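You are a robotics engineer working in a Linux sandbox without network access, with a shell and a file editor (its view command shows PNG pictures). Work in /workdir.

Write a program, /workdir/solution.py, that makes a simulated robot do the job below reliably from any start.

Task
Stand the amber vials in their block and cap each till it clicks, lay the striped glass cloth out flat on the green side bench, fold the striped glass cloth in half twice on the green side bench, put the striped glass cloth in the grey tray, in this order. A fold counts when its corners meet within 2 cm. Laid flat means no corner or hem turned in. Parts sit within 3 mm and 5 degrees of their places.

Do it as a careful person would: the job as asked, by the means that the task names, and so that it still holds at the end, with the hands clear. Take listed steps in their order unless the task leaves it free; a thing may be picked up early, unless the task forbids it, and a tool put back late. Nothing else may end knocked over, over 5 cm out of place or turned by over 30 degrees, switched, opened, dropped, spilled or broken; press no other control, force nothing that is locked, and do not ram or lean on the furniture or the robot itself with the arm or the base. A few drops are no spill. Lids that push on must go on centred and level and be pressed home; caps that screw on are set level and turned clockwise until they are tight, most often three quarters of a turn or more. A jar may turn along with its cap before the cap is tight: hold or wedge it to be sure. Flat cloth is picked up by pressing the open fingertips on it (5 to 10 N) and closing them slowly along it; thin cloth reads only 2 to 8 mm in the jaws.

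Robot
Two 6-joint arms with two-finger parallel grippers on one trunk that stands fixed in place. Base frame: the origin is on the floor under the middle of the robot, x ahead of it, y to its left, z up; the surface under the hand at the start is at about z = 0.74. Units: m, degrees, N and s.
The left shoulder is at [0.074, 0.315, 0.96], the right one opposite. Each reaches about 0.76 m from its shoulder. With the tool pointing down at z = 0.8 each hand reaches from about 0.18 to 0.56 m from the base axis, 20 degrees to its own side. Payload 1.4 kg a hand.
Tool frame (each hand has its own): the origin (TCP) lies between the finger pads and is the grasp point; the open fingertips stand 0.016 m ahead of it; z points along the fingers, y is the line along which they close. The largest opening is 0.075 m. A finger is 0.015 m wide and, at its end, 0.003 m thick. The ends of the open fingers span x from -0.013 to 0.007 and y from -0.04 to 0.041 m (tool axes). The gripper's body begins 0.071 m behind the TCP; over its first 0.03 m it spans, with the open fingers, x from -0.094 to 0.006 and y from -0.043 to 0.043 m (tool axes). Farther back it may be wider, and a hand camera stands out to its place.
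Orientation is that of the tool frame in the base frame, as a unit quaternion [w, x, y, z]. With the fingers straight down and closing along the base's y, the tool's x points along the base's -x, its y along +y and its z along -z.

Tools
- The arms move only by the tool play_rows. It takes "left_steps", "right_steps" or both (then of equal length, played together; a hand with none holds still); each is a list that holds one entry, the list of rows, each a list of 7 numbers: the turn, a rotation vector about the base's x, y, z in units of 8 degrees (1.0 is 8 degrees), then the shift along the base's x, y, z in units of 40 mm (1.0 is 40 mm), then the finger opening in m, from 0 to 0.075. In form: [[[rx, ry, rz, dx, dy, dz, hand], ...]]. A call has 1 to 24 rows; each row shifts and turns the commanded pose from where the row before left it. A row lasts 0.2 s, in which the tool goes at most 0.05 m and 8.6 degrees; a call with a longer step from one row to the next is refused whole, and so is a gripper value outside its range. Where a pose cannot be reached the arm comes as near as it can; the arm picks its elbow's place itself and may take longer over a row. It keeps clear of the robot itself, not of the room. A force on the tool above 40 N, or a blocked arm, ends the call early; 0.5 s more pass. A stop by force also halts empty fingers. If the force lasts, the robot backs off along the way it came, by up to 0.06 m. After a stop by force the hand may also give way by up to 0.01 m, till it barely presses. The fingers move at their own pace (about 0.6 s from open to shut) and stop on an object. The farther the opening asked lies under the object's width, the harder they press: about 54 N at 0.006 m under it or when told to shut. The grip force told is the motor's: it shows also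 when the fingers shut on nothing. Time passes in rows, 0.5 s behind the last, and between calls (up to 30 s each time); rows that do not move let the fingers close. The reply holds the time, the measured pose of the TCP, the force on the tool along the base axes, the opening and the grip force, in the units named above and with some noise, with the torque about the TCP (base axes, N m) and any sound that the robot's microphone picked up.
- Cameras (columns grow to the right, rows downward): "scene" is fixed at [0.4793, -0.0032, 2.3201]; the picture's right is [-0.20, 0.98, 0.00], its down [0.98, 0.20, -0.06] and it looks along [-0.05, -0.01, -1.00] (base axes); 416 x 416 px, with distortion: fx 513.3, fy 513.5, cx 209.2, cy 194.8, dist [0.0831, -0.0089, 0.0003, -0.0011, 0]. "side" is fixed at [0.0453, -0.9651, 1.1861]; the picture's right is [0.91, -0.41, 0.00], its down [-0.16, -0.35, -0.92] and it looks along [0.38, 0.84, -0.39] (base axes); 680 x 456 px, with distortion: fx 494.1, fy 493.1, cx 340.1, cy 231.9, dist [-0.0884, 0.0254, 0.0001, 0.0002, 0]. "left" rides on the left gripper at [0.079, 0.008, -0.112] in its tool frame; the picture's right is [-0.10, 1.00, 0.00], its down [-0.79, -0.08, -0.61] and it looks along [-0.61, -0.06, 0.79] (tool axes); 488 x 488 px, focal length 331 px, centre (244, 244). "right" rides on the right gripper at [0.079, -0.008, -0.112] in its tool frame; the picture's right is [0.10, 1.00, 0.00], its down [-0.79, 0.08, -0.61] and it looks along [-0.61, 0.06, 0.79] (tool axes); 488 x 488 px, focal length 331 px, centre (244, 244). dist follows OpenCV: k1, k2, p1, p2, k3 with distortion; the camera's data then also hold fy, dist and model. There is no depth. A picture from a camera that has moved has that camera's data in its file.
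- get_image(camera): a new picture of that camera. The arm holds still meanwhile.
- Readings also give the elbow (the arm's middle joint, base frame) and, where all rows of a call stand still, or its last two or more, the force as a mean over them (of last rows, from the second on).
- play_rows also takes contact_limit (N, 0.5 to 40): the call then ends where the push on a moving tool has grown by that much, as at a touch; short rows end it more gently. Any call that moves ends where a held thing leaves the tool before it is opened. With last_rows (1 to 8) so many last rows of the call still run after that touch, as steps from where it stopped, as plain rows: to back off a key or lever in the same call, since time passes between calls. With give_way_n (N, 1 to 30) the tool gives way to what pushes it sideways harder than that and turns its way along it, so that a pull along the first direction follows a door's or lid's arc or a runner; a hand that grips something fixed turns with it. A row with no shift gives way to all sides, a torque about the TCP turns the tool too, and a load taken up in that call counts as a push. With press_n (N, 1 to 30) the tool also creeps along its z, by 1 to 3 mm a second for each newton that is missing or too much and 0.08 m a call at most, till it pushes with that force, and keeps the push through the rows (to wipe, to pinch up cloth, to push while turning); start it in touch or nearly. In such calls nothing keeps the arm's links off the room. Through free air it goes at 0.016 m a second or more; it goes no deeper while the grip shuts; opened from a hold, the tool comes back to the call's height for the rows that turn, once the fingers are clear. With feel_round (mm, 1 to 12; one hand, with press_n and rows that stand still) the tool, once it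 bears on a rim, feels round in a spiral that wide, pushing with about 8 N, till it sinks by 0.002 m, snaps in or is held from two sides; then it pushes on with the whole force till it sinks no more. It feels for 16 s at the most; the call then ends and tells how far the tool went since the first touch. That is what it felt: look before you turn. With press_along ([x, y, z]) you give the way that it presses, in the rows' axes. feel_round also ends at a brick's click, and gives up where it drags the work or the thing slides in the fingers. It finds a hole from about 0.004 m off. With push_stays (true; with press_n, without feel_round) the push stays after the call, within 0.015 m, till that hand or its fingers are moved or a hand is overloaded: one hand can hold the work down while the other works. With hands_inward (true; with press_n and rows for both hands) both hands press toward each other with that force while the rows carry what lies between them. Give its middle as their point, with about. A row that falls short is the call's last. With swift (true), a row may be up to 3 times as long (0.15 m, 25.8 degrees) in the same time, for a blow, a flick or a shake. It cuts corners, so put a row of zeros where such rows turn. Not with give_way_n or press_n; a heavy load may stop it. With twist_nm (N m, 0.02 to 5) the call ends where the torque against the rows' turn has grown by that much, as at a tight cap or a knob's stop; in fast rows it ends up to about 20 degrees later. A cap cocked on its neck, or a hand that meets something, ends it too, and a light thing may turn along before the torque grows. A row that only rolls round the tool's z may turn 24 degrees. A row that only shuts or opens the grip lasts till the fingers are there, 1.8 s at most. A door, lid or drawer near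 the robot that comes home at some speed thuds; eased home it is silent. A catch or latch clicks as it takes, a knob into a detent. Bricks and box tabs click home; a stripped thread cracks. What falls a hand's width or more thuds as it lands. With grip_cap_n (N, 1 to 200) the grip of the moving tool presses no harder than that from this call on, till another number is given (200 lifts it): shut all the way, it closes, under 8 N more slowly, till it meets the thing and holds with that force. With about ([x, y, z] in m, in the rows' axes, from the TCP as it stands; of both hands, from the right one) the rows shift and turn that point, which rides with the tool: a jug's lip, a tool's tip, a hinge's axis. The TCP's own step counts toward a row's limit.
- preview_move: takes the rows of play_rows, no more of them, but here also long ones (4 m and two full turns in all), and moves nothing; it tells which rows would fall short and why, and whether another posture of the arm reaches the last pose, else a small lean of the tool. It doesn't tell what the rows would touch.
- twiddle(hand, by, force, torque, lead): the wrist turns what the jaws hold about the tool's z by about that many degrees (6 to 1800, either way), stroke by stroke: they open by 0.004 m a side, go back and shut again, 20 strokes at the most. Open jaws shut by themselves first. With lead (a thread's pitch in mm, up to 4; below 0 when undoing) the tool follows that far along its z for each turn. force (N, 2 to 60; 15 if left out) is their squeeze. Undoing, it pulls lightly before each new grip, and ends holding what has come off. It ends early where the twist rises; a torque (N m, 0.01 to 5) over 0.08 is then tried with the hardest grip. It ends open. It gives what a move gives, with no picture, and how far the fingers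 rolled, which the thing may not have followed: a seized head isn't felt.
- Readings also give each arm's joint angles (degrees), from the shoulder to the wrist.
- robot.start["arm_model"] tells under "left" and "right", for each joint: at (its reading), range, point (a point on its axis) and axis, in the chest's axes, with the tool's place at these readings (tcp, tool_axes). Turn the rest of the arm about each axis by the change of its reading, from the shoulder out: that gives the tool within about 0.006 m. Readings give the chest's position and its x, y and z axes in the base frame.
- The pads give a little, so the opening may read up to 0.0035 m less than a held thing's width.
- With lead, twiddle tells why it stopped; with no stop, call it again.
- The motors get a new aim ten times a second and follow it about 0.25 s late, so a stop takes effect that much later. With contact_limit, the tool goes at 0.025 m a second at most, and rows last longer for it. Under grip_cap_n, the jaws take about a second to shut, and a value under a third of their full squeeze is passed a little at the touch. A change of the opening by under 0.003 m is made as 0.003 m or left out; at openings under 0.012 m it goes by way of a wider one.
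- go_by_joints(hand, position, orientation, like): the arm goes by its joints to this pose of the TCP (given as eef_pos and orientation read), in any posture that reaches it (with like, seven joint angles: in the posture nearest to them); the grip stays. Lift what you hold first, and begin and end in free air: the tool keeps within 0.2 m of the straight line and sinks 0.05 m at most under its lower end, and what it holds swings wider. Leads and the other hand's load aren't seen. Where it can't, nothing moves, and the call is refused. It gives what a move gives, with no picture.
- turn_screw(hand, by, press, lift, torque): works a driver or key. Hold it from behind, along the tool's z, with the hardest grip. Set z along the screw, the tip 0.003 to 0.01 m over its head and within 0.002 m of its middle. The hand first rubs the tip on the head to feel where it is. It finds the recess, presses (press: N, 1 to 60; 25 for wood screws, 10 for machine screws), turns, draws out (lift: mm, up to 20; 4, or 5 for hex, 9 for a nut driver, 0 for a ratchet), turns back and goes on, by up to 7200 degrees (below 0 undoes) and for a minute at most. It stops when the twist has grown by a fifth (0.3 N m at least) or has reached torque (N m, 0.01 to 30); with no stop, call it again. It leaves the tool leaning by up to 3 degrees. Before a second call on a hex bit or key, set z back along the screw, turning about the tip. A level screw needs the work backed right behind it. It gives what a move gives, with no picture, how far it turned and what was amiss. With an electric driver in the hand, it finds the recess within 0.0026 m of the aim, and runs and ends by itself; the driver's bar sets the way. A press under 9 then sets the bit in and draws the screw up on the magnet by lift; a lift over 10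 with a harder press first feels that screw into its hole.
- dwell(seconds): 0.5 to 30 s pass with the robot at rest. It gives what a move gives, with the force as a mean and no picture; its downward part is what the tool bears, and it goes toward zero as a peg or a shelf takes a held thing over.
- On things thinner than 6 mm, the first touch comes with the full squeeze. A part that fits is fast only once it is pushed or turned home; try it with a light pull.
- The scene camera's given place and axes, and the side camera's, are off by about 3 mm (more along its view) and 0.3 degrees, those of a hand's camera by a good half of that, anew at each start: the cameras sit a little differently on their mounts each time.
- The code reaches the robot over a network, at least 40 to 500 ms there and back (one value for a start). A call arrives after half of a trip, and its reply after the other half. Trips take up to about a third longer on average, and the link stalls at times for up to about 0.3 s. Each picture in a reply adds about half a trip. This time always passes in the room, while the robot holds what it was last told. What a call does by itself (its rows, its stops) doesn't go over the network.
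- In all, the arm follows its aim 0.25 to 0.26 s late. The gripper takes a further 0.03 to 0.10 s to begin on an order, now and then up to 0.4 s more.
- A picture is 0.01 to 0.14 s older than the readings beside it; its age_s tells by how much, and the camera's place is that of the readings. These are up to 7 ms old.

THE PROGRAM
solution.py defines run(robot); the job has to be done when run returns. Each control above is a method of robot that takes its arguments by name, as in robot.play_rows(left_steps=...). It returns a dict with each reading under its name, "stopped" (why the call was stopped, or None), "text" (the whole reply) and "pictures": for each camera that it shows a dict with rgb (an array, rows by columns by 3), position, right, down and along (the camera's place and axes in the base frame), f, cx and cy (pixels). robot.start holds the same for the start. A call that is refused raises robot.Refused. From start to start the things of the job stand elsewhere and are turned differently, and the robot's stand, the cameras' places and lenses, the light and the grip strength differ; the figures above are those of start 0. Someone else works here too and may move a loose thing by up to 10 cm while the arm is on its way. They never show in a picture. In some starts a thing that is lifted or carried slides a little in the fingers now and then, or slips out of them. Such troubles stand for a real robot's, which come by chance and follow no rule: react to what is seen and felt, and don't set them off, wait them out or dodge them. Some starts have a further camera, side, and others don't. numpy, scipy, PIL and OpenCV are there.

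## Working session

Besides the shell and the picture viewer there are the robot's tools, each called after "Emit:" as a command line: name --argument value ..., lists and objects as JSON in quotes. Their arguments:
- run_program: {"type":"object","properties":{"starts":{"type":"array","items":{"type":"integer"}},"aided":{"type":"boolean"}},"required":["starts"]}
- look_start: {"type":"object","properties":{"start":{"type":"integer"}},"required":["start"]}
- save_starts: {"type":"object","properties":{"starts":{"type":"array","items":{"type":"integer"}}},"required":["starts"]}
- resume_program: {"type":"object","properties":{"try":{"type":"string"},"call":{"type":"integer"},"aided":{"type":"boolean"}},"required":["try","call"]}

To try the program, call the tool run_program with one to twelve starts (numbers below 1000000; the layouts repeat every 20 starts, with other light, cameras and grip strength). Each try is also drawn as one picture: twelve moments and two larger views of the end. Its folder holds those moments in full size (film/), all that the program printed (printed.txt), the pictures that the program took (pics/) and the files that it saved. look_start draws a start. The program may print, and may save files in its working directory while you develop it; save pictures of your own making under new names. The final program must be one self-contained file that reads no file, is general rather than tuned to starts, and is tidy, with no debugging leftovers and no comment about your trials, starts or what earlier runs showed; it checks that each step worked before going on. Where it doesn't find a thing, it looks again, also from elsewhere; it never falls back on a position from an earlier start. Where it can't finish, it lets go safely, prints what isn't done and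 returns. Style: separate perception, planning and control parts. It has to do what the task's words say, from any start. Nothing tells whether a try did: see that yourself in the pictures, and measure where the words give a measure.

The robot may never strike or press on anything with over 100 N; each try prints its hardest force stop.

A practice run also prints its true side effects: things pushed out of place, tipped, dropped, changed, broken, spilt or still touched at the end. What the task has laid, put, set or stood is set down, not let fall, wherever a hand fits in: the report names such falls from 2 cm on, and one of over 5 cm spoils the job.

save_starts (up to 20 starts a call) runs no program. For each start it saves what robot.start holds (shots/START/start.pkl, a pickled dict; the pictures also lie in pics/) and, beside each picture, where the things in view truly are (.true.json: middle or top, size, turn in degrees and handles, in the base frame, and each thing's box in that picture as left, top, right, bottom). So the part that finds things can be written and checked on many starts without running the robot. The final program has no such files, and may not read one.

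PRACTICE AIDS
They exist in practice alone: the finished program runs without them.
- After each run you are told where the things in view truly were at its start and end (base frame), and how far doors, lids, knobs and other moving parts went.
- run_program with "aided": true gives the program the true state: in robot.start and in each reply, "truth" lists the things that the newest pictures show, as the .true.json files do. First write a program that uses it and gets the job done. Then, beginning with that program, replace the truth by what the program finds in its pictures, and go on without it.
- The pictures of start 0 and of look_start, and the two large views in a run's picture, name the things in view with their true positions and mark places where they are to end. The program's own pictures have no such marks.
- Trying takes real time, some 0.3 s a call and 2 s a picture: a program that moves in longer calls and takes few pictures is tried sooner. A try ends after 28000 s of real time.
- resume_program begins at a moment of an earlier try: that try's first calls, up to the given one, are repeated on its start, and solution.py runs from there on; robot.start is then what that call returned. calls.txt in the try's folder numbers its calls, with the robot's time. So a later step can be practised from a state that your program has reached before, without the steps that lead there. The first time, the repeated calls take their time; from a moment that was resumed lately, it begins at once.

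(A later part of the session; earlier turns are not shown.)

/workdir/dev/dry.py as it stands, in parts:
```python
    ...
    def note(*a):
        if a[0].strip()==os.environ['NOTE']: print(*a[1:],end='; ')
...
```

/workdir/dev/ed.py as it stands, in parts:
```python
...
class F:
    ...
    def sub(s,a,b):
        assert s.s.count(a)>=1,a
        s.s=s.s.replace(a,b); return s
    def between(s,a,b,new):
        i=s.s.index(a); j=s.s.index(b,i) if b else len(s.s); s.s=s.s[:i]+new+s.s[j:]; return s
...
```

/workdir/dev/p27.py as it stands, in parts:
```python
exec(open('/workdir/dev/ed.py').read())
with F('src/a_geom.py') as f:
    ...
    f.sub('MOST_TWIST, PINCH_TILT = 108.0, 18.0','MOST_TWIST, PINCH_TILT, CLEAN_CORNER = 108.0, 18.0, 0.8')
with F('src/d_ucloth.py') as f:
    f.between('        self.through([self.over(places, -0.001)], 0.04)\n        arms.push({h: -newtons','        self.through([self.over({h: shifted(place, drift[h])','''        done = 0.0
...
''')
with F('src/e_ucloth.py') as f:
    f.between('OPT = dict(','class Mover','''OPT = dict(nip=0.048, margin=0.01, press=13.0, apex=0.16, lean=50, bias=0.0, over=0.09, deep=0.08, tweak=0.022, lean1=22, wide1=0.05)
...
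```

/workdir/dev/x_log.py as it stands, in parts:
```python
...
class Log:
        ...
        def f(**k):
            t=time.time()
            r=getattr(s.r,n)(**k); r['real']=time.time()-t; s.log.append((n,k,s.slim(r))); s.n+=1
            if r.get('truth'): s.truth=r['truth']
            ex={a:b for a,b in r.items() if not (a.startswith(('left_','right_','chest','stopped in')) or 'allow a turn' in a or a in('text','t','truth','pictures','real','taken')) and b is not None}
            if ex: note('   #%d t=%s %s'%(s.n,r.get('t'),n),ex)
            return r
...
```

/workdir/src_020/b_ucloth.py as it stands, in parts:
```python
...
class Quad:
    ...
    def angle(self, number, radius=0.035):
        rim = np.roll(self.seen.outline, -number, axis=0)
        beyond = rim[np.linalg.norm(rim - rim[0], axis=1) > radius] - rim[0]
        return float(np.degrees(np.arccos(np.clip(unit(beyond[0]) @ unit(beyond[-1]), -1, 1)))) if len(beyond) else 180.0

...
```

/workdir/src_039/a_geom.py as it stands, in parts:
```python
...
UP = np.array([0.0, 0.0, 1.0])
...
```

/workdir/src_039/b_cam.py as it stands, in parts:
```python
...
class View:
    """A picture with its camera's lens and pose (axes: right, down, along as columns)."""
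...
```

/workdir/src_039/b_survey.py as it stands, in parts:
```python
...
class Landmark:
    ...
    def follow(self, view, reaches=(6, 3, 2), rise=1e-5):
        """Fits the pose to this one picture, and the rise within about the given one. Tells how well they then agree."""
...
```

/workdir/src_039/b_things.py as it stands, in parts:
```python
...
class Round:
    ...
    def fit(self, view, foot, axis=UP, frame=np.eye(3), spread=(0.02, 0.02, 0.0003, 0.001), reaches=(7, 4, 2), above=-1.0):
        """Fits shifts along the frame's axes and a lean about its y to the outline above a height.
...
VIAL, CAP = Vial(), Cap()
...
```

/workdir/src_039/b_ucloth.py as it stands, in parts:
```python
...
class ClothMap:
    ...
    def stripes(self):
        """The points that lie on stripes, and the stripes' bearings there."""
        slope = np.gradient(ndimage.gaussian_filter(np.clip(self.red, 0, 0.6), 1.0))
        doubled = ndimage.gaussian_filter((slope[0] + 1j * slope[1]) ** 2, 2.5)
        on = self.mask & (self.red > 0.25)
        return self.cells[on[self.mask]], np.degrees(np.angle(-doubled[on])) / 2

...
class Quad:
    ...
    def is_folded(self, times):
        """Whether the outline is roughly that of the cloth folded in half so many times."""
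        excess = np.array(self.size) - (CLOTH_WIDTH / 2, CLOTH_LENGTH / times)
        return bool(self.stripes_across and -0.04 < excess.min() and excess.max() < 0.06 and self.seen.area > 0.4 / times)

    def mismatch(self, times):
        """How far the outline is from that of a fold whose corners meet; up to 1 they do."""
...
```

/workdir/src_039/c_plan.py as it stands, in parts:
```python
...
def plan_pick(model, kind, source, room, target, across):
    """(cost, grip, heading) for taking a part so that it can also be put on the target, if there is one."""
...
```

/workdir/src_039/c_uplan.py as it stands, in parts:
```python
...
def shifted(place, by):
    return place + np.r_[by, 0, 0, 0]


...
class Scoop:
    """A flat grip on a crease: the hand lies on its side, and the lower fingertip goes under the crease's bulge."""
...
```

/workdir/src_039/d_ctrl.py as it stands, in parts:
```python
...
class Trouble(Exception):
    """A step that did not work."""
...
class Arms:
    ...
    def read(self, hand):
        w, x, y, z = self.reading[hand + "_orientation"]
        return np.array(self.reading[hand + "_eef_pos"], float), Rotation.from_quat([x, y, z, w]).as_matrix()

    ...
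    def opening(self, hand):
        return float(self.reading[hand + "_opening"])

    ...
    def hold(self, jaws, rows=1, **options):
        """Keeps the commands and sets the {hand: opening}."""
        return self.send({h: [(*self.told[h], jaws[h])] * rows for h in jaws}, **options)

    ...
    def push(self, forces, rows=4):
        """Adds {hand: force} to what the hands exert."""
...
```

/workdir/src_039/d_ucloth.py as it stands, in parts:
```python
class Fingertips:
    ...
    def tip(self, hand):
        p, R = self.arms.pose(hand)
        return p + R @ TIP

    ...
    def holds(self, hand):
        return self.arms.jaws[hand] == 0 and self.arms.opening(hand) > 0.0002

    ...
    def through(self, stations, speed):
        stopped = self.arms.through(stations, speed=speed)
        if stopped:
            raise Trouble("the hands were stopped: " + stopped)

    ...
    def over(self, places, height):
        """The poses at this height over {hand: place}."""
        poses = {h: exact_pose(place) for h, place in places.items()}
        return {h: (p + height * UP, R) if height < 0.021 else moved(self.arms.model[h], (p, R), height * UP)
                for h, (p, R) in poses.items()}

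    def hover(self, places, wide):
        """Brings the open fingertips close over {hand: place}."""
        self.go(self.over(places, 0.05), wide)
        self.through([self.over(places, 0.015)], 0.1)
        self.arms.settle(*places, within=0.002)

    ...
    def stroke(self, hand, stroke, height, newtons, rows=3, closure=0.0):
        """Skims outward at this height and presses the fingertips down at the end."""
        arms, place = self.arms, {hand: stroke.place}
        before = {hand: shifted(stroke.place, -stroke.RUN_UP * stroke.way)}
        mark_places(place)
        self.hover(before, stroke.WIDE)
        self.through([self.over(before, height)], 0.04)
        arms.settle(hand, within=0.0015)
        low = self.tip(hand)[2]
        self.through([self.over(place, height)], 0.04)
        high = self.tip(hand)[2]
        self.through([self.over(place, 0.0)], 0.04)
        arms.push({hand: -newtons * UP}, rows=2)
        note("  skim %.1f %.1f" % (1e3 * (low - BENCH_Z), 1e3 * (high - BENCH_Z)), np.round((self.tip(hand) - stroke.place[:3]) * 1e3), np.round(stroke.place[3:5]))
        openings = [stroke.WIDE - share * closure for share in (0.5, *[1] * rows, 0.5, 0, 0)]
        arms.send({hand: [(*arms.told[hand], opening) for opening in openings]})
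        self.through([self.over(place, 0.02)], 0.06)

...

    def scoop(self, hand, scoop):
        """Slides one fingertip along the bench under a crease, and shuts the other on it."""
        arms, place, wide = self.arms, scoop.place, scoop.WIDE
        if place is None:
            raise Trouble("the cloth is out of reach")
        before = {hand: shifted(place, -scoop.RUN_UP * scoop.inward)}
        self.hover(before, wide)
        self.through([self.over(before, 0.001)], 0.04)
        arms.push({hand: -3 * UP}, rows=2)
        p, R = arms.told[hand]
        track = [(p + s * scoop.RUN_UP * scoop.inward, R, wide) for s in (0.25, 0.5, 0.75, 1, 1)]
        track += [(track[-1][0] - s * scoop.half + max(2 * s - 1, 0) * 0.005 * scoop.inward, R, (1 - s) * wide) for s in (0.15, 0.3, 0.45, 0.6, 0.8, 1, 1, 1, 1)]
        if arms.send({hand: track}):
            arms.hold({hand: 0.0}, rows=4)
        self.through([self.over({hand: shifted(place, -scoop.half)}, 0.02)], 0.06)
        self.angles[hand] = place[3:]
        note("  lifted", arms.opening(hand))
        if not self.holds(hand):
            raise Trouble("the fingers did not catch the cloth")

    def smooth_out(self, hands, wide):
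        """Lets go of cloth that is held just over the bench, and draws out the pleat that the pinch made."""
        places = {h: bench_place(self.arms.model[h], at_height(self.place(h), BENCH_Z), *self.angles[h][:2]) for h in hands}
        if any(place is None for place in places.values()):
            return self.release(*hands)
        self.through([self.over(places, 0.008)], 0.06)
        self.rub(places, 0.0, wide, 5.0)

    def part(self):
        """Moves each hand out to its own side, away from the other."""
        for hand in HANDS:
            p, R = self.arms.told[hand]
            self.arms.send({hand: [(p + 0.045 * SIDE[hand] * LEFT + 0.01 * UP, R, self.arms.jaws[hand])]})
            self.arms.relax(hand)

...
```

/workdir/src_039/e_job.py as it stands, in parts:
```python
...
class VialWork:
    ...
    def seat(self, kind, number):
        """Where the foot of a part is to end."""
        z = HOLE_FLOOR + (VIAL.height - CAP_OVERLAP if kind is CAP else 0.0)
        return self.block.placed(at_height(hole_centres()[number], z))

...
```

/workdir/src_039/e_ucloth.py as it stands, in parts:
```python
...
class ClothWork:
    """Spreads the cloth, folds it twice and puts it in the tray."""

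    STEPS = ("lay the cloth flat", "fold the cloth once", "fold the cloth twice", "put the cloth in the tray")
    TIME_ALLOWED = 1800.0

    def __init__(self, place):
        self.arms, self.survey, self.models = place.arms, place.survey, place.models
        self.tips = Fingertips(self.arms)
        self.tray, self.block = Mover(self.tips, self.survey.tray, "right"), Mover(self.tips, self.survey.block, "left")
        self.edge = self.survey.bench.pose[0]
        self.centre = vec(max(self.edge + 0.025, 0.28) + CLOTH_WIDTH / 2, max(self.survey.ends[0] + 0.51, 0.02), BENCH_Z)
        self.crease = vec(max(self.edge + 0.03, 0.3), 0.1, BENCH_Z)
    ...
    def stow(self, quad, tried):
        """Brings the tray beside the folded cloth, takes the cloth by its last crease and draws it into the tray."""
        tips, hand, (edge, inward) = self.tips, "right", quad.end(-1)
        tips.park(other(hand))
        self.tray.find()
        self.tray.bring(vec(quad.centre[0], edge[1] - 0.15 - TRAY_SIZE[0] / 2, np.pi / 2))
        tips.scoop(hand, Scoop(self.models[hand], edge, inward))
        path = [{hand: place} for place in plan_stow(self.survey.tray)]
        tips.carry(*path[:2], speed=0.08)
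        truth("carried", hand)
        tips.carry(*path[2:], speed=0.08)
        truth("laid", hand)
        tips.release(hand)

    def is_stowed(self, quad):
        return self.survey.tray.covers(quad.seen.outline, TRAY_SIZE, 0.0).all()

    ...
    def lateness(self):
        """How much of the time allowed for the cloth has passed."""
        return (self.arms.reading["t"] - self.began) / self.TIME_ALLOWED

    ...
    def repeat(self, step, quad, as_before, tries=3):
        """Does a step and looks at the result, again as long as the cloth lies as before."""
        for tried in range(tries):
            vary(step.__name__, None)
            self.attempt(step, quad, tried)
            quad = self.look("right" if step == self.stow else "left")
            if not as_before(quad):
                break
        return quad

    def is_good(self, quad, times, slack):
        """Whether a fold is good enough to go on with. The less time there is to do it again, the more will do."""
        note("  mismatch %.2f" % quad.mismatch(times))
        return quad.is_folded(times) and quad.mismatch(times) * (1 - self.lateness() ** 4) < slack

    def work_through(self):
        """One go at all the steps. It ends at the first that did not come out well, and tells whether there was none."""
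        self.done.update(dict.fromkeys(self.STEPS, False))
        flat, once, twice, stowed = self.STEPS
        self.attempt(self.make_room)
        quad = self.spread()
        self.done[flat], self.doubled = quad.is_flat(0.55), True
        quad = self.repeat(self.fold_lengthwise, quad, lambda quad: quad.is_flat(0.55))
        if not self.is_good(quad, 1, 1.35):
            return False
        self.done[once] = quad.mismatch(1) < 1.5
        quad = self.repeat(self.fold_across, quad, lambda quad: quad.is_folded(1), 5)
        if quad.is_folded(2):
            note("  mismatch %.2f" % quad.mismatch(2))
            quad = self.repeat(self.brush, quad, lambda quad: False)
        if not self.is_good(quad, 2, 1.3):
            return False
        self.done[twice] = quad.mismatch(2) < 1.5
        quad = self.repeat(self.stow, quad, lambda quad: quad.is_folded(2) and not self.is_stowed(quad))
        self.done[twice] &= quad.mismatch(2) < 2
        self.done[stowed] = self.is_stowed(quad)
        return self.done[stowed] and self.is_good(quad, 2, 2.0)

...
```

```bash
cd /workdir; grep -n "class Scoop" -A22 src/c_uplan.py
cat > /tmp/ed1.py <<'EOF'
exec(open('/workdir/dev/ed.py').read())
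with F('src/d_ucloth.py') as f:
    f.between('    def scoop(self, hand, scoop):','    def smooth_out(','''    def scoop(self, hand, scoop, clearance):
        """Feels for the bench, slides one fingertip just over it and under a crease, and shuts the other on it."""
        arms, place, wide = self.arms, scoop.place, scoop.WIDE
        if place is None:
            raise Trouble("the cloth is out of reach")
        before = {hand: shifted(place, -scoop.RUN_UP * scoop.inward)}
        self.hover(before, wide)
        self.through([self.over(before, 0.001)], 0.04)
        arms.push({hand: -3 * UP}, rows=2)
        height = self.tip(hand)[2] - place[2] + clearance
        self.through([self.over(before, height)], 0.04)
        self.through([self.over({hand: place}, height)], 0.04)
        (p, R), onward = arms.goal[hand], 0.008 * scoop.inward + 0.001 * UP
        shares = (0.15, 0.3, 0.45, 0.6, 0.75, 0.9, 1, 1, 1, 1)
        if arms.follow({hand: [(p - s * scoop.half + max(2 * s - 1, 0) * onward, R, (1 - s) * wide) for s in shares]}):
            arms.hold({hand: 0.0}, rows=4)
        self.through([self.over({hand: shifted(place, -scoop.half)}, 0.02)], 0.06)
        self.angles[hand] = place[3:]
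        note("  lifted", arms.opening(hand))
        if not self.holds(hand):
            raise Trouble("the fingers did not catch the cloth")

''')
with F('src/e_ucloth.py') as f:
    f.sub("tips.scoop(hand, Scoop(self.models[hand], edge, inward))","tips.scoop(hand, Scoop(self.models[hand], edge, inward), 0.002 - 0.001 * (tried % 3))")
    f.sub("lambda quad: quad.is_folded(2) and not self.is_stowed(quad))","lambda quad: quad.is_folded(2) and not self.is_stowed(quad), 5)")
EOF
python3 /tmp/ed1.py; sed -n '/def scoop/,/def smooth_out/p' src/d_ucloth.py | tail -8
grep -nE "\b(note|dbg|truth_near|truth|tell|show|mark_places|tell_quad|vary|traceback)\b" src/*.py | cut -c1-200
```

```text
133:class Scoop:
134-    """A flat grip on a crease: the hand lies on its side, and the lower fingertip goes under the crease's bulge."""
135-
136-    WIDE, RUN_UP, ROLL, UNDER = 0.045, 0.028, 58.0, 0.016
137-
138-    def __init__(self, model, edge, inward):
139-        heading, self.inward = bearing(inward) - 90, inward
140-        self.half = (self.WIDE / 2 + 0.003) * tool_axes(heading, 0, self.ROLL)[:, 1]
141-        self.place = bench_place(model, edge + self.UNDER * inward + self.half, heading, 0.0, self.ROLL)
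142-
143-
144-def plan_slide(model, mark, handle, heading, goal):
145-    """(share, poses) for sliding a landmark by this point of it toward the goal: all the way if one grip reaches, else half."""
146-    for share in (1.0, 0.5):
147-        steps = np.linspace(mark.pose, mark.pose + share * (goal - mark.pose), 9)
148-        turn = nearest_heading(model, steps[4], heading + np.degrees(steps[4, 2])) - np.degrees(steps[4, 2])
149-        for tilt in sorted(range(-15, 46, 5), key=abs):
150-            poses = [exact_pose(vec(*mark.placed(handle, (*step, 0)), np.degrees(step[2]) + turn, tilt, 0)) for step in steps]
151-            if min(model.margin(p + z * UP, R) for p, R in poses for z in (0, 0.07)) > 3:
152-                return share, poses
153-    return 0.0, None
154-
155-
            arms.hold({hand: 0.0}, rows=4)
        self.through([self.over({hand: shifted(place, -scoop.half)}, 0.02)], 0.06)
        self.angles[hand] = place[3:]
        note("  lifted", arms.opening(hand))
        if not self.holds(hand):
            raise Trouble("the fingers did not catch the cloth")

    def smooth_out(self, hands, wide):
src/b_cam.py:99:    """1 on the bare bench, 0 on things that are not green, nan where the picture does not tell."""
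src/b_survey.py:115:    """The lowest and the highest y at which the pictures show the bench."""
src/b_ucloth.py:52:    """How far inward of this point an edge of the cloth lies that runs across that way, or 0 if it does not show."""
src/b_ucloth.py:57:    note("  edges", np.round(np.array(edges) * 1e3).astype(int).tolist())
src/b_ucloth.py:94:        """The points of the outline beyond which the pictures show nothing."""
src/b_ucloth.py:257:        note("  measures", np.round(depths * 1e3), np.round(np.ptp(ends, axis=1) * 1e3), np.round((ends[2] - ends[0]) * 1e3), np.round(np.array(self.size) * 1e3), np.round(self.mat
src/c_plan.py:109:        note("  held", (R.T @ (best[0] - p) - self.foot) * 1e3, "lean %.1f" % np.degrees(np.cross(axis, best[1]) @ R[:, 1]), "%.2f" % best[2])
src/c_uplan.py:230:    """The long edges that show: by two like corners, or by a corner and the tip toward which its hem runs."""
src/c_uplan.py:284:        """Whether the cloth lies flat. The longer it has been worked on, the less sharply its corners need show.
src/d_ctrl.py:22:        note("TROUBLE", trouble if isinstance(trouble, Trouble) else "CRASH " + __import__("traceback").format_exc())
src/d_ucloth.py:56:            note(places)
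src/d_ucloth.py:90:            note("  pressed", *[(h[0], np.round((self.tip(h) - places[h][:3]) * 1e3), np.round(places[h][3:5]), float(arms.force(h)[2])) for h in places])
src/d_ucloth.py:106:        mark_places(places)
src/d_ucloth.py:109:        note("  lifted", *[(h[0], self.arms.opening(h)) for h in places])
src/d_ucloth.py:117:        mark_places(place)
src/d_ucloth.py:126:        note("  skim %.1f %.1f" % (1e3 * (low - BENCH_Z), 1e3 * (high - BENCH_Z)), np.round((self.tip(hand) - stroke.place[:3]) * 1e3), np.round(stroke.place[3:5]))
src/d_ucloth.py:136:        note("  skim", np.round((self.tip(hand) - first[:3]) * 1e3))
src/d_ucloth.py:138:        note("  skim", np.round((self.tip(hand) - last[:3]) * 1e3))
src/d_ucloth.py:159:        note("  lifted", arms.opening(hand))
src/e_job.py:63:        note("survey", np.round(shares, 2), survey.block.pose, survey.tray.pose, survey.bench.pose[0], survey.ends)
src/e_job.py:147:        note("  block", (self.block.pose - before[0]) * 1e3, "rise %.1f" % (self.block.rise * 1e3), "%.2f" % share)
src/e_job.py:166:        note("take", kind.name, part.foot, "tilt %d heading %d" % (grip.tilt, heading))
src/e_job.py:172:            dbg(view, [(kind, part.foot, UP)], 'gone')
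src/e_job.py:182:        note("  low", (part.foot - planned) * 1e3, (foot - part.foot) * 1e3, "%.2f" % share, truth_near(foot))
src/e_job.py:184:            dbg(view, [(kind, foot, UP)], 'low')
src/e_job.py:208:        note("aside", foot, heading)
src/e_job.py:250:                dbg(view, [(kind, *grip.placed(view.tool))], 'unseen')
src/e_job.py:253:            dbg(view, [(kind, *grip.placed(view.tool))], 'up', self.block)
src/e_job.py:261:                note("  mouth", (foot - self.seat(VIAL, number)) * 1e3, "%.2f" % share)
src/e_job.py:264:            note("  miss", (foot - seat) * 1e3)
src/e_job.py:280:            note("  down %.1f" % (self.height(grip, seat) * 1e3))
src/e_job.py:285:            note("  IN %.1f" % (self.height(grip, seat) * 1e3))
src/e_job.py:303:        note("  pressed", force, clicked, (arms.pose(hand)[0][2] - z) * 1e3, arms.force(hand))
src/e_job.py:334:        dbg(self.arms.picture(self.hand), [], 'trouble')
src/e_job.py:354:                note("inspect", kind.name, number, (foot - seat) * 1e3, "%.2f" % share)
src/e_ucloth.py:43:                    note(self.name, mark.pose, turn, start is None)
src/e_ucloth.py:58:            note("  rim", arms.opening(hand))
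src/e_ucloth.py:159:        show(seen, "look", views)
src/e_ucloth.py:162:        quad = Quad(seen); tell_quad(quad)
src/e_ucloth.py:187:            seen = ClothMap(views, self.survey); show(seen, "tail", views)
src/e_ucloth.py:200:            note("  tail", low, tip and (np.round(tip.point * 1e3), round(tip.match, 2)))
src/e_ucloth.py:219:        note("  keep", holder)
src/e_ucloth.py:223:            seen = ClothMap(views, self.survey); show(seen, "apex", views)
src/e_ucloth.py:225:            note("  apex", corner and (np.round(corner.point * 1e3), round(corner.match, 2)))
src/e_ucloth.py:261:        note("  taut %.3f %.3f" % (apart, tips.apart()))
src/e_ucloth.py:272:        note("  lay", way[0], "top %.3f run %.3f" % (top, run))
src/e_ucloth.py:307:                vary("iron", np.round(corner[0], 3))
src/e_ucloth.py:314:            vary("flip" if plan.side_to_lay(grasp) != grasp.side else "edge" if grasp.side else "hang", grasp)
src/e_ucloth.py:329:        note("  midline", [np.round(middles[h][0][:2] * 1e3).tolist() for h in HANDS])
src/e_ucloth.py:334:        truth("turned", None)
src/e_ucloth.py:350:        note("  nip", np.round(edge * 1e3), np.round(hem * 1e3), np.round(start, 3), np.round(end, 3)); mark_places({0: end})
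src/e_ucloth.py:355:        tell("over"); note("  offset %.1f" % (offset * 1e3))
src/e_ucloth.py:358:        truth("laid", hand); note("  at", np.round((tips.tip(hand) - end[:3]) * 1e3))
src/e_ucloth.py:379:        truth("carried", hand)
src/e_ucloth.py:381:        truth("laid", hand)
src/e_ucloth.py:400:            vary(step.__name__, None)
src/e_ucloth.py:409:        note("  mismatch %.2f" % quad.mismatch(times))
src/e_ucloth.py:425:            note("  mismatch %.2f" % quad.mismatch(2))
src/e_ucloth.py:437:            vary("cycle", None)
```

```bash
cd /workdir; cat src/f_main.py; cat dev/mk.sh; cat dev/dry.py | head -60; sed -n 1,60p src/a_geom.py; python3 -c "import pyflakes" 2>&1
```

```text
# =====================================================================================================
# The whole job
# =====================================================================================================

def run(robot):
    place = Workplace(robot)
    if not attempt(place.calibrate):
        print("Not done: the whole job.")
        return
    undone = []
    for kind_of_work in (VialWork, ClothWork):
        work = kind_of_work(place)
        attempt(work.run, recover=work.recover)
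        undone += work.undone()
    attempt(Fingertips(place.arms).park, *HANDS)
    print("Not done: %s." % "; ".join(undone) if undone else "All is done.")
#!/bin/bash
# mk.sh exp: builds solution.py for an experiment
cd /workdir
cat src/a_geom.py src/b_cam.py src/b_survey.py src/b_things.py $(ls src/b_u*.py src/[c-f]_*.py 2>/dev/null) > solution.py
echo "real_run=run" >> solution.py
cat dev/x_log.py dev/$1.py >> solution.py
python3 -m py_compile solution.py
# kinematic dry run of the cloth primitives with a painted cloth
exec(open('/workdir/dev/rp.py').read())
import json,traceback
def truth(*a): pass
def tell(*a): pass
def show(*a): pass
def mark_places(*a): pass
exec(open('/workdir/dev/keep.py').read())
def gap(P,o): return keep(M,P)
def vary(*a): pass
def closed(*a): pass
def closeup(*a): pass
def hanging(*a): pass
LENGTHS=[]
CC=[0]
if os.environ.get('NOTE'):
    def note(*a):
        if a[0].strip()==os.environ['NOTE']: print(*a[1:],end='; ')
CAL=pickle.load(open('/workdir/runs/016_start4/cal.pkl','rb'))
class Bot:
    class Refused(Exception): pass
    def __init__(s):
        s.start=CAL['start']; s.r=dict(s.start); s.r['t']=0; s.M={h:ArmModel(s.start,h) for h in HANDS}; s.poly=None; s.W=None; s.bad=[]; s.taut=.55; globals()['M']=s.M; s.gap=(999,''); s.trunk=(999,''); s.lean=0
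    def play_rows(s,**k):
        r=s.r=dict(s.r,stopped=None,text=''); tr={}
        for h in HANDS:
            if h+'_steps' not in k: continue
            tr[h]=[]
            w,x,y,z=r[h+'_orientation']; Rm=Rotation.from_quat([x,y,z,w]).as_matrix(); p=np.array(r[h+'_eef_pos'])
            for row in k[h+'_steps'][0]:
                p=p+np.array(row[3:6])*.04; Rm=rot(np.radians(np.array(row[:3])*8))@Rm
                tr[h].append((p,Rm))
                if s.M[h].solve(p,Rm)[1]<-.3: s.bad.append((h,np.round(p,2).tolist(),round(s.M[h].solve(p,Rm)[1],1)))
            x,y,z,w=Rotation.from_matrix(Rm).as_quat(); r[h+'_orientation']=[w,x,y,z]; r[h+'_eef_pos']=p; r[h+'_opening']=max(row[6],.004)
        n=len(next(iter(tr.values())))
        for i in list(range(0,n,2))+[n-1]:
            P={h:tr[h][i] if h in tr else (np.array(r[h+'_eef_pos']),Rotation.from_quat(np.roll(r[h+'_orientation'],-1)).as_matrix()) for h in HANDS}
            g=gap(P,max(r['left_opening'],r['right_opening'])); who='@'+'/'.join('%s%d'%(f.name[:4],f.lineno) for f in traceback.extract_stack() if 'e_ucloth' in f.filename)[-16:]+':%d/%d'%(i,n)
            s.gap=min(s.gap,(g[0],g[1]+who))
            for p,Rm in P.values():
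                b=p-.245*Rm[:,2]; s.trunk=min(s.trunk,(int(1e3*np.hypot(b[0],max(abs(b[1])-.08,0))),who)); s.lean=max(s.lean,int(np.degrees(np.arccos(-Rm[2,2]))))
        r['t']+=.2*len(next(v for n,v in k.items() if 'steps' in n)[0])+.8
        return r
    def go_by_joints(s,**k): return s.r
    def get_image(s,camera):
        if camera=='scene': return dict(s.r,pictures={camera:dict(rgb=np.full((416,416,3),(110,150,118),np.uint8),position=(.48,0,2.3),right=(0,1,0),down=(1,0,0),along=(0,0,-1),f=513,cx=208,cy=208)})
        A=s.W.arms; m=A.model[camera]; p,Rm=A.read(camera); ax=Rm@m.seat[1]
        pic=dict(rgb=np.full((488,488,3),(110,150,118),np.uint8),position=p+Rm@m.seat[0],right=ax[:,0],down=ax[:,1],along=ax[:,2],f=331,cx=244,cy=244)
        v=HandView(pic,m,.075); (c,sx,sy,psi)=s.poly
        P=v.on_plane(np.stack(np.meshgrid(np.arange(488),np.arange(488)),-1),.742)-c; P=P@rot([0,0,np.radians(psi)]); ins=(abs(P[...,0])<sx/2)&(abs(P[...,1])<sy/2)
        pic['rgb'][ins]=(200,190,180); pic['rgb'][ins&((P[...,0]+sx/2)%.056<.009)]=(160,50,45)
        return dict(s.r,pictures={camera:pic})
def setup(k):
    T=json.load(open(glob.glob('/workdir/shots/%d/**/*scene*.true.json'%k,recursive=True)[0])); T=T if isinstance(T,list) else T.get('things',T)
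    g=lambda n:[t for t in T if n in t['name']][-1]; c=lambda t:np.array(t.get('centre',t.get('top')))
    B=Bot(); W=B.W=Workplace(B); S=W.survey=Survey(W.models); b,t=g('block'),g('tray')
    turn=lambda t:np.radians(([v for n,v in t.items() if 'turn' in n or 'yaw' in n][0]+90+90)%180-90)
    S.bench.put((c(b)[0]-.2,0,0)); S.block.put((*c(b)[:2],turn(b))); S.tray.put((*c(t)[:2],turn(t))); S.ends=(c(b)[1]-1.06,c(b)[1]+.32)
    Mover.find=lambda s:None
    return B,W,ClothWork(W)
import copy
from functools import cached_property, partial

import cv2
import numpy as np
from scipy import ndimage
from scipy.optimize import least_squares, linear_sum_assignment
from scipy.spatial.transform import Rotation

# =====================================================================================================
# Geometry and kinematics
# =====================================================================================================

HANDS = ("left", "right")
BENCH_Z = 0.74
OPEN = 0.075
UP = np.array([0.0, 0.0, 1.0])
DOWN = np.diag([-1.0, 1.0, -1.0])
MOST_ELBOW_BEND = 144.0

# The balls (x, y, z, radius in mm) round the upper arm, the forearm, the wrist and the hand that the arms keep apart.
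ARM_BALLS = (((41, 0, 156, 50), (13, -1, 250, 62)),
             ((-32, 50, 21, 42), (-19, -68, 40, 20), (-56, -1, 139, 45), (-47, -51, 254, 11)),
             ((12, 0, 11, 56), (-45, -2, 70, 46)),
             ((-25, -27, -117, 4), (-38, 4, -118, 5), (98, -11, -112, 11), (-122, 51, -59, 2), (-63, -29, -93, 16),
              (-44, -20, 25, 21)))


def vec(*values):
    return np.array(values, float)


def unit(v):
    v = np.asarray(v, float)
    return v / max(np.linalg.norm(v), 1e-12)


def unit_rows(rows):
    return rows / np.maximum(np.linalg.norm(rows, axis=1, keepdims=True), 1e-12)


def norm(v):
    return float(np.linalg.norm(v))


def at_height(p, z):
    return vec(p[0], p[1], z)


def rot(v):
    return cv2.Rodrigues(np.asarray(v, float))[0]


def rotvec(R):
    return Rotation.from_matrix(R).as_rotvec()


def wrap(degrees):
    return (degrees + 180.0) % 360.0 - 180.0

Traceback (most recent call last):
  File "<string>", line 1, in <module>
    import pyflakes
ModuleNotFoundError: No module named 'pyflakes'
```

```bash
cd /workdir; sed -i 's/WIDE, RUN_UP, ROLL, UNDER = 0.045, 0.028, 58.0, 0.016/WIDE, RUN_UP, ROLL, UNDER = 0.045, 0.037, 58.0, 0.025/' src/c_uplan.py
cat > dev/strip.py <<'EOF'
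import ast,sys,symtable,builtins,re
DEBUG={'note','dbg','truth_near','truth','tell','show','mark_places','tell_quad','vary'}
names='a_geom b_cam b_survey b_things b_ucloth c_plan c_uplan d_ctrl d_ucloth e_job e_ucloth f_main'.split()
text=''.join(open('/workdir/src/%s.py'%n).read() for n in names)
def isdbg(s): return isinstance(s,ast.Expr) and isinstance(s.value,ast.Call) and getattr(s.value.func,'id',None) in DEBUG
while True:
    tree=ast.parse(text); L=text.split('\n'); hit=None
    for n in ast.walk(tree):
        for fld in ('body','orelse','finalbody'):
            b=getattr(n,fld,None)
            if isinstance(b,list):
                for s in b:
                    if isdbg(s): hit=(n,b,s)
    if not hit: break
    n,b,s=hit
    if len(b)==1:
        assert isinstance(n,ast.If) and not n.orelse,(s.lineno,L[s.lineno-1])
        del L[n.lineno-1:n.end_lineno]
    else:
        pre,post=L[s.lineno-1][:s.col_offset],L[s.end_lineno-1][s.end_col_offset:]
        if not pre.strip() and not post.strip(): del L[s.lineno-1:s.end_lineno]
        elif pre.strip(): L[s.lineno-1:s.end_lineno]=[pre.rstrip().rstrip(';')+post]
        else: L[s.lineno-1:s.end_lineno]=[pre+post.lstrip('; ')]
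    text='\n'.join(L)
text=re.sub(r'\n{4,}','\n\n\n',text)
open(sys.argv[1],'w').write(text)
tree=ast.parse(text); top=symtable.symtable(text,'s','exec')
G={s.get_name() for s in top.get_symbols() if s.is_assigned() or s.is_imported() or s.is_namespace()}
def walk(t):
    for s in t.get_symbols():
        if s.is_global() and s.is_referenced() and s.get_name() not in G and not hasattr(builtins,s.get_name()): print('UNDEFINED',s.get_name(),t.get_name())
    for c in t.get_children(): walk(c)
walk(top)
loads=[n.id for n in ast.walk(tree) if isinstance(n,ast.Name) and isinstance(n.ctx,ast.Load)]+[n.attr for n in ast.walk(tree) if isinstance(n,ast.Attribute) and isinstance(n.ctx,ast.Load)]
for g in sorted(G):
    if g not in loads and g!='run': print('unused global',g)
for f in ast.walk(tree):
    if isinstance(f,ast.FunctionDef):
        if f.name not in loads and not f.name.startswith('__') and f.name!='run': print('unused def',f.name)
        ld={n.id for n in ast.walk(f) if isinstance(n,ast.Name) and isinstance(n.ctx,ast.Load)}
        for n in ast.walk(f):
            if isinstance(n,ast.Name) and isinstance(n.ctx,ast.Store) and n.id not in ld and n.id!='_': print('unused var',f.name,n.id,n.lineno)
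            if isinstance(n,ast.arg) and n.arg not in ld and n.arg!='self': print('unused arg',f.name,n.arg)
            if isinstance(n,ast.ExceptHandler) and n.name and n.name not in ld: print('unused exc',f.name)
    if isinstance(f,ast.Attribute) and isinstance(f.ctx,ast.Store) and f.attr not in loads: print('unused attr',f.attr,f.lineno)
print(len(text.split('\n')),'lines; longest',max(map(len,text.split('\n'))))
EOF
python3 dev/strip.py /tmp/final.py; sed -n 1,35p src/d_ctrl.py; sed -n 228,260p src/b_ucloth.py; sed -n 135,150p src/e_job.py; sed -n 160,190p src/e_job.py; sed -n 292,377p src/e_job.py
```

```text
unused global linear_sum_assignment
unused def on_plane
unused var adjust unknown 596
unused var adjust unknown 597
unused arg likeness toward
unused arg likeness side
unused var __init__ points 941
unused var stroke low 1791
unused var stroke high 1793
unused var fetch cost 2072
unused var fetch cost 2075
unused var line_up share 2107
unused arg fold_lengthwise tried
unused arg brush tried
2684 lines; longest 149


# =====================================================================================================
# Control
# =====================================================================================================

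ROW_SHIFT, ROW_TURN, ROW_TIME, ROWS_PER_CALL = 0.04, 8.0, 0.2, 24
JOINT_STIFFNESS = vec(80, 80, 80, 10, 10, 10)


class Trouble(Exception):
    """A step that did not work."""


def attempt(step, *arguments, recover=None):
    """Does a step and tells whether it worked, by its own verdict if it gives one. If it breaks off, says why and recovers."""
    try:
        verdict = step(*arguments)
        return verdict is None or bool(verdict)
    except Exception as trouble:
        print("A step did not work:", trouble)
        note("TROUBLE", trouble if isinstance(trouble, Trouble) else "CRASH " + __import__("traceback").format_exc())
        if recover is not None:
            attempt(recover)
        return False


class Friction:
    """How far an arm's joints trail their command: by an offset, and by a lag against the way each last moved."""

    def __init__(self):
        self.state = np.column_stack([np.zeros(6), np.radians([0.18, 0.8, 0.55, 0.4, 0.35, 0.3])])
        self.doubt = np.tile(np.diag(np.radians([0.3, 0.1]) ** 2), (6, 1, 1))
        self.side = np.zeros(6)

        """Where this corner ought to lie, the way out to it, and by how much the outline falls short of it."""
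        across, along, opposite = self.corners[[3 - number, number ^ 1, number ^ 2]]
        long, short = unit(across - opposite), unit(along - opposite)
        ideal, outward = across + along - opposite, unit(long + short)
        inside = ideal - 0.08 * outward
        rim = inside + self.seen.span(inside, outward)[1] * outward
        short_by = (ideal - rim) @ outward
        return self.corners[number] if self.matches[number] > 0.7 else rim + max(short_by, 0.008) * outward, outward, short_by

    def is_open(self):
        """Whether most of the cloth lies open, its long side from left to right."""
        return self.seen.area > 0.88 and self.stripes_across

    def is_flat(self, least_match):
        short = np.abs(self.sides - np.tile((CLOTH_LENGTH, CLOTH_WIDTH), 2)) / np.tile((0.025, 0.02), 2)
        return self.seen.area > 0.94 and short.max() < 1 and self.matches.min() > least_match and self.bulge < 0.015 and self.dent < 0.02

    def is_folded(self, times):
        """Whether the outline is roughly that of the cloth folded in half so many times."""
        excess = np.array(self.size) - (CLOTH_WIDTH / 2, CLOTH_LENGTH / times)
        return bool(self.stripes_across and -0.04 < excess.min() and excess.max() < 0.06 and self.seen.area > 0.4 / times)

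    def mismatch(self, times):
        """How far the outline is from that of a fold whose corners meet; up to 1 they do."""
        seen, centre = self.seen, self.centre
        (right, left), (near, far) = seen.span(centre, self.left), seen.span(centre, self.ahead)
        depths = np.array([np.ptp(seen.span(centre + along * self.left, self.ahead)) for along in np.linspace(right + 0.02, left - 0.02, 5)])
        ends = np.array([seen.span(centre + along * self.ahead, self.left) for along in np.linspace(near + 0.02, far - 0.02, 3)])
        depth, length, least_match = ((0.166, 0.477, 0.8), (0.174, 0.237, 0.6))[times - 1]
        note("  measures", np.round(depths * 1e3), np.round(np.ptp(ends, axis=1) * 1e3), np.round((ends[2] - ends[0]) * 1e3), np.round(np.array(self.size) * 1e3), np.round(self.matches, 2), round(self.bulge * 1e3))
        return max(np.abs(depths - depth).max() / 0.008, np.abs(np.ptp(ends, axis=1) - length).max() / 0.008,
                   np.abs(ends[2] - ends[0]).max() / (0.007 * times), (np.array(self.size) - (depth, length)).max() / 0.01,
                   (1 - self.matches[2:].min()) / (1 - least_match), self.bulge / 0.015)
        for number, target in enumerate(hints + places):
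            if all(len(self.parts.of(kind)) >= count for kind, count in wanted.items()):
                return
            if number >= len(hints) or all(norm(target - part.foot) > 0.025 for part in self.parts.items):
                self.parts.notice(self.look_at(target))

    def track_block(self, view):
        """Follows the block in a hand camera's picture. Tells whether it is still about where it was."""
        before, clear = (self.block.pose, self.block.rise), view.clear.copy()
        for number in self.filled[VIAL]:
            view.hide(VIAL.hull(self.seat(VIAL, number) + 0.004 * UP), 5)
        share, view.clear = self.block.follow(view, (8, 5, 3, 2), rise=0.001), clear
        note("  block", (self.block.pose - before[0]) * 1e3, "rise %.1f" % (self.block.rise * 1e3), "%.2f" % share)
        if share <= 0.55:
            self.block.pose, self.block.rise = before
        return share > 0.55
                return
        self.block.pose = before
        raise Trouble("the block was not found")

    def take(self, part, grip, heading):
        arms, hand, kind = self.arms, self.hand, part.kind
        note("take", kind.name, part.foot, "tilt %d heading %d" % (grip.tilt, heading))
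        planned = part.foot
        self.travel(*grip.pose(part.foot + (CRUISE - BENCH_Z - grip.kind.height / 2) * UP, heading), OPEN)
        view = arms.picture(hand, border=4)
        if part not in self.parts.notice(view):
            self.parts.items = [other for other in self.parts.items if other is not part]
            dbg(view, [(kind, part.foot, UP)], 'gone')
            raise Trouble("the %s is not where it was" % kind.name)
        if norm(part.foot - planned) > 0.008:
            raise Trouble("the %s has moved" % kind.name)
        p, R = grip.pose(part.foot, heading)
        arms.move(hand, p + (0.04 if kind is VIAL else 0.025) * UP, R, grip.wide, speed=0.1)
        arms.settle(hand, within=0.002)
        stopped = arms.move(hand, p + 0.004 * UP, speed=0.05)
        view = arms.picture(hand, border=2)
        foot, _, share = kind.fit(view, at_height(part.foot, BENCH_Z), spread=(0.004, 0.004, 0.0007, 0.001), reaches=(10, 6, 3, 2))
        note("  low", (part.foot - planned) * 1e3, (foot - part.foot) * 1e3, "%.2f" % share, truth_near(foot))
        if stopped or share < 0.4 or arms.pose(hand)[0][2] > p[2] + 0.011:
            dbg(view, [(kind, foot, UP)], 'low')
            raise Trouble("the fingers did not get round the %s" % kind.name)
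        arms.move(hand, *grip.pose(foot, heading), speed=0.03)
        arms.settle(hand, within=0.0012)
        p, R = arms.pose(hand)
        arms.hold({hand: 2 * kind.radius - 0.008}, rows=2)
        arms.hold({hand: 0.0})
        raise Trouble("the %s did not go in" % grip.kind.name)

    def press_till_click(self, most):
        """Presses down harder and harder. Tells whether the cap clicked."""
        arms, hand = self.arms, self.hand
        z, force, clicked = arms.pose(hand)[0][2], 0.0, False
        while not clicked and force < most and arms.pose(hand)[0][2] > z - 0.008:
            stopped, force = arms.push({hand: -4.0 * UP}, rows=3), force + 4.0
            clicked = "snap" in arms.heard or "click" in arms.heard
            if stopped:
                return clicked
        note("  pressed", force, clicked, (arms.pose(hand)[0][2] - z) * 1e3, arms.force(hand))
        return clicked

    def thumb(self, number, heading, tilt):
        """Presses a cap home with the shut fingertips."""
        arms, hand, R = self.arms, self.hand, tool_axes(heading, tilt)
        p = self.seat(CAP, number) + CAP.height * UP - R @ vec(0.005 * np.sign(tilt), 0, 0.016)
        arms.hold({hand: 0.006}, rows=3)
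        arms.move(hand, p + 0.008 * UP, R, speed=0.04)
        arms.settle(hand)
        arms.move(hand, p - 0.001 * UP, R, speed=0.02)
        clicked = self.press_till_click(32)
        arms.relax(hand)
        arms.shift(hand, 0.02 * UP, speed=0.05)
        return clicked

    def place(self, kind, number):
        grip = self.fetch(kind, number)
        if grip is None:
            return
        self.lower(grip, number, 0.0125 if kind is VIAL else 0.0065)
        clicked = kind is VIAL or self.press_till_click(24)
        self.release(grip)
        self.filled[kind].add(number)
        self.unclicked.discard(number)
        if not clicked and not self.thumb(number, bearing(-self.arms.goal[self.hand][1][:, 0]), grip.tilt):
            self.unclicked.add(number)

    def recover(self):
        """After a step that did not work: stands what is held on the bench, and lifts the hand."""
        arms, hand = self.arms, self.hand
        dbg(self.arms.picture(self.hand), [], 'trouble')
        for _ in range(3):
            if self.held is not None and arms.opening(hand) > 0.01:
                attempt(self.set_aside, self.held)
        self.held = None
        arms.hold({hand: max(arms.jaws[hand], 0.04)}, rows=2)
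        p, R = arms.pose(hand)
        arms.move(hand, at_height(p, max(p[2], CRUISE + 0.02)), R, speed=0.08)

    def inspect(self, kind):
        """Checks in pictures that the holes have this part; those that have not count as empty again."""
        missing = set(self.filled[kind])
        for turn in (0, 35, -35):
            self.find_block()
            centre = at_height(self.block.pose, BLOCK_TOP)
            view = self.look_at(centre, 0.24, self.across() - self.model.radial(centre) + turn)
            self.track_block(view)
            for number in sorted(missing):
                seat = self.seat(kind, number)
                foot, _, share = kind.fit(view, seat, spread=(0.001, 0.001, 0.002, 0.001), above=0.018 if kind is VIAL else -1.0)
                note("inspect", kind.name, number, (foot - seat) * 1e3, "%.2f" % share)
                if share > 0.5 and norm(foot - seat) < 0.0035:
                    missing.remove(number)
            if not missing:
                break
        self.filled[kind] -= missing

    def waiting(self, kind):
        return sorted((set(HOLES) if kind is VIAL else self.filled[VIAL]) - self.filled[kind])

    def fill_next(self, kind):
        self.place(kind, self.waiting(kind)[0])
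        if not self.waiting(kind):
            self.inspect(kind)

    def run(self):
        for kind in (VIAL, CAP):
            for _ in range(18):
                if self.waiting(kind):
                    attempt(self.fill_next, kind, recover=self.recover)

    def undone(self):
        counts = len(HOLES) - len(self.filled[VIAL]), len(HOLES) - len(self.filled[CAP] - self.unclicked)
        return [text % count for text, count in zip(("stand %d of the vials", "cap %d of the vials till they click"), counts) if count]
```

```bash
cd /workdir; sed -n '588,600p;936,946p;2066,2080p;2100,2112p' /tmp/final.py; grep -n "def on_plane" -B2 -A8 src/b_cam.py; grep -n "def likeness" -A8 /tmp/final.py; grep -n "on_plane" -r src dev/dry.py dev/rp.py dev/keep.py
```

```text
                    if self.tips.get(hand) is not None:
                        add(lambda: np.ravel(views[0].project(FINGERTIPS, model.true_seat()) - self.tips[hand]),
                            [arm], 0.6, 20.0)
                    for view in views:
                        number = self.views.index(view)
                        add(lambda: misfits(view.refresh(), sightings[number]),
                            [arm, *range(2, 2 + len(marks)), 2 + len(marks) + number], 1.2, reach / 4)
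                step = np.linalg.solve(normal, pull)
                for unknown, columns in zip(unknowns, places):
                    unknown += step[columns]
        for view in self.views:
            view.refresh()

class Quad:
    """The cloth's outline as four corners: near left, near right, far right and far left."""

    def __init__(self, seen):
        self.seen, rim = seen, seen.outline
        points, bearings = seen.stripes
        turn = np.degrees(np.angle(np.exp(4j * np.radians(bearings)).sum())) / 4
        self.ahead, self.left = direction(turn), direction(turn + 90)
        self.stripes_across = np.mean(np.abs(wrap(2 * (bearings - turn))) > 90) > 0.5
        numbers = [int(np.argmax(rim @ direction(turn + angle))) for angle in (135, 225, 315, 45)]
        self.corners = rim[numbers]
        """Picks up the nearest loose part for this hole. One that takes a steep hand is first brought nearer."""
        self.hunt()
        if not self.parts.of(kind):
            raise Trouble("no %s was found" % kind.name)
        part = min(self.parts.of(kind), key=lambda part: self.model.distance(part.foot))
        room, seat = self.room(part), self.seat(kind, number)
        cost, grip, heading = plan_pick(self.model, kind, part.foot, room, seat, self.across())
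        easy = plan_pick(self.model, kind, seat, self.room(number), None, None)[1]
        if grip is None or easy is not None and grip.tilt > max(20, easy.tilt + 10):
            cost, grip, heading = plan_pick(self.model, kind, part.foot, room, None, None)
            if grip is None:
                raise Trouble("a %s is out of reach" % kind.name)
            self.take(part, grip, heading)
            self.set_aside(grip)
            return None
            found = self.track_block(view)
            if not found:
                self.find_block(grip)
                seat, heights = self.seat(kind, number), [0.06, heights[-1]]
                continue
            seat = self.seat(kind, number)
            if kind is CAP:
                foot, _, share = VIAL.fit(view, self.seat(VIAL, number), spread=(0.001, 0.001, 0.0005, 0.001), above=0.025)
                seat = at_height(foot, seat[2])
            foot, axis = grip.placed(view.tool)
            if len(heights) == 1 and norm((foot - seat)[:2]) < 0.0012 + 0.0003 * attempt and axis[2] > np.cos(0.03):
                return seat, heading
            heights = heights[-1:]
63-        return np.concatenate([xy, np.ones_like(xy[..., :1])], axis=-1) @ self.axes.T
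64-
65:    def on_plane(self, pixels, z):
66-        rays = self.rays(pixels)
67-        return self.position + rays * (z - self.position[2]) / np.minimum(rays[..., 2:], -1e-3)
68-
69-
70-class HandView(View):
71-    """A hand camera's picture. Its pose follows the arm's calibration; the gripper is masked out."""
72-
73-    range = 0.8
677:    def likeness(self, view, feet, toward, side):
678-        amber = np.clip(np.minimum(view.red + 0.05, view.amber - 0.15) / 0.12, 0, 1) * view.clear
679-        amber *= view.light < view.bench_light - 0.15
680-
681-        def mean(places):
682-            return np.mean([sample(amber, view.project(feet + a * toward + b * side + z * UP)) for a, b, z in places], 0)
683-
684-        inside = mean([(0.006, 0, 0.004), (-0.007, 0, 0.051)] + [(0, b, z) for b in (-0.007, 0.007) for z in (0.015, 0.03, 0.045)])
685-        return inside - 0.7 * mean([(0.02, 0, 0), (-0.017, 0, 0.052), (0, 0.018, 0.035), (0, -0.018, 0.035)])
--
695:    def likeness(self, view, feet, toward, side):
696-        def ring(image, radius):
697-            return np.array([sample(image, view.project(feet + self.height * UP + p)) for p in circle(radius, 8)[0]])
698-
699-        white = (view.light > view.bench_light - 0.1) & (np.abs(view.green) < 0.08) & (view.red < 0.15) & (view.clear > 0)
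700-        step = np.clip((ring(view.light, 0.010) - ring(view.light, 0.019)) / 0.25, -1, 1)
701-        return (ring(white.astype(np.float32), 0.010) * step).mean(axis=0)
702-
703-
src/b_cam.py:65:    def on_plane(self, pixels, z):
dev/dry.py:50:        P=v.on_plane(np.stack(np.meshgrid(np.arange(488),np.arange(488)),-1),.742)-c; P=P@rot([0,0,np.radians(psi)]); ins=(abs(P[...,0])<sx/2)&(abs(P[...,1])<sy/2)
```

```bash
cd /workdir; cp -r src src_039b; cat > /tmp/ed2.py <<'EOF'
exec(open('/workdir/dev/ed.py').read())
with F('src/a_geom.py') as f:
    f.sub("from scipy.optimize import least_squares, linear_sum_assignment","from scipy.optimize import least_squares")
with F('src/b_cam.py') as f:
    f.sub('''
    def on_plane(self, pixels, z):
        rays = self.rays(pixels)
        return self.position + rays * (z - self.position[2]) / np.minimum(rays[..., 2:], -1e-3)
''','')
with F('src/b_ucloth.py') as f:
    f.sub("        points, bearings = seen.stripes\n        turn = np.degrees(np.angle(np.exp(4j","        bearings = seen.stripes[1]\n        turn = np.degrees(np.angle(np.exp(4j")
with F('src/d_ucloth.py') as f:
    f.sub("        low = self.tip(hand)[2]\n","")
    f.sub("        high = self.tip(hand)[2]\n","")
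    f.between('        note("  skim %.1f %.1f"','        openings = [stroke','')
with F('src/e_job.py') as f:
    f.sub("cost, grip, heading = plan_pick(self.model, kind, part.foot, room, seat","_, grip, heading = plan_pick(self.model, kind, part.foot, room, seat")
    f.sub("cost, grip, heading = plan_pick(self.model, kind, part.foot, room, None","_, grip, heading = plan_pick(self.model, kind, part.foot, room, None")
    f.sub("foot, _, share = VIAL.fit(view, self.seat(VIAL, number), spread=(0.001, 0.001, 0.0005, 0.001), above=0.025)","foot = VIAL.fit(view, self.seat(VIAL, number), spread=(0.001, 0.001, 0.0005, 0.001), above=0.025)[0]")
    f.sub('''                note("  mouth", (foot - self.seat(VIAL, number)) * 1e3, "%.2f" % share)\n''','')
with F('src/e_ucloth.py') as f:
    f.sub("TIME_ALLOWED = 1800.0","TIME_ALLOWED = 600.0")
    f.sub("            if not as_before(quad):\n                break","            if not as_before(quad) or self.lateness() > 1.6:\n                break")
    f.sub('''        return quad.is_folded(times) and quad.mismatch(times) * (1 - self.lateness() ** 4) < slack
''','''        good = quad.is_folded(times) and quad.mismatch(times) * (1 - self.lateness() ** 4) < slack
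        print("The cloth is %s." % (state if good else "not yet " + state))
        return good
''')
    f.sub("def is_good(self, quad, times, slack):","def is_good(self, quad, times, slack, state):")
    f.sub("self.is_good(quad, 1, 1.35)",'self.is_good(quad, 1, 1.35, "folded once")')
    f.sub("self.is_good(quad, 2, 1.3)",'self.is_good(quad, 2, 1.3, "folded twice")')
    f.sub("self.is_good(quad, 2, 2.0)",'self.is_good(quad, 2, 2.0, "lying folded in the tray")')
EOF
python3 /tmp/ed2.py; grep -n "attempt" src/e_job.py | head; python3 dev/strip.py /tmp/final.py
cat >> dev/rp.py <<'EOF'
def _on_plane(self, pixels, z):
    rays = self.rays(pixels)
    return self.position + rays * (z - self.position[2]) / np.minimum(rays[..., 2:], -1e-3)
View.on_plane=_on_plane
EOF
head -12 dev/rp.py; (FOLDS=1 timeout 100 python3 dev/dry.py 18 2>&1 | tail -20)
```

```text
239:        for attempt in range(7):
264:            if len(heights) == 1 and norm((foot - seat)[:2]) < 0.0012 + 0.0003 * attempt and axis[2] > np.cos(0.03):
336:                attempt(self.set_aside, self.held)
372:                    attempt(self.fill_next, kind, recover=self.recover)
unused def rays
unused var adjust unknown 592
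unused var adjust unknown 593
unused arg likeness toward
unused arg likeness side
unused arg fold_lengthwise tried
unused arg brush tried
2680 lines; longest 149
# replay helpers: W,R = replayed(rundir) gives a calibrated Workplace; R.view(n) gives the picture of call n
exec(open('/workdir/dev/lib.py').read())
for _f in sorted(glob.glob('/workdir/src/[a-e]_*.py')): exec(compile(open(_f).read(),_f,'exec'))
import time
QUIET=[not os.environ.get("V")]
def note(*a):
    if not QUIET[0]: print(*a)
def dbg(*a,**k): pass
def truth_near(p): return ''
class Fake:
    class Refused(Exception): pass
    def __init__(s,d):
18 edge 0.29 mid 0.02  room 33s g352 t258 l20 | f1 34s g217 t264 l33 | f2 37s g191 t211 l84 | brush 40s g192 t211 l58 | stow 59s g192 t210 l58 | lookt 18s g387 t290 l24 | room2 19s g388 t296 l5 | back 29s g452 t401 l21 
```

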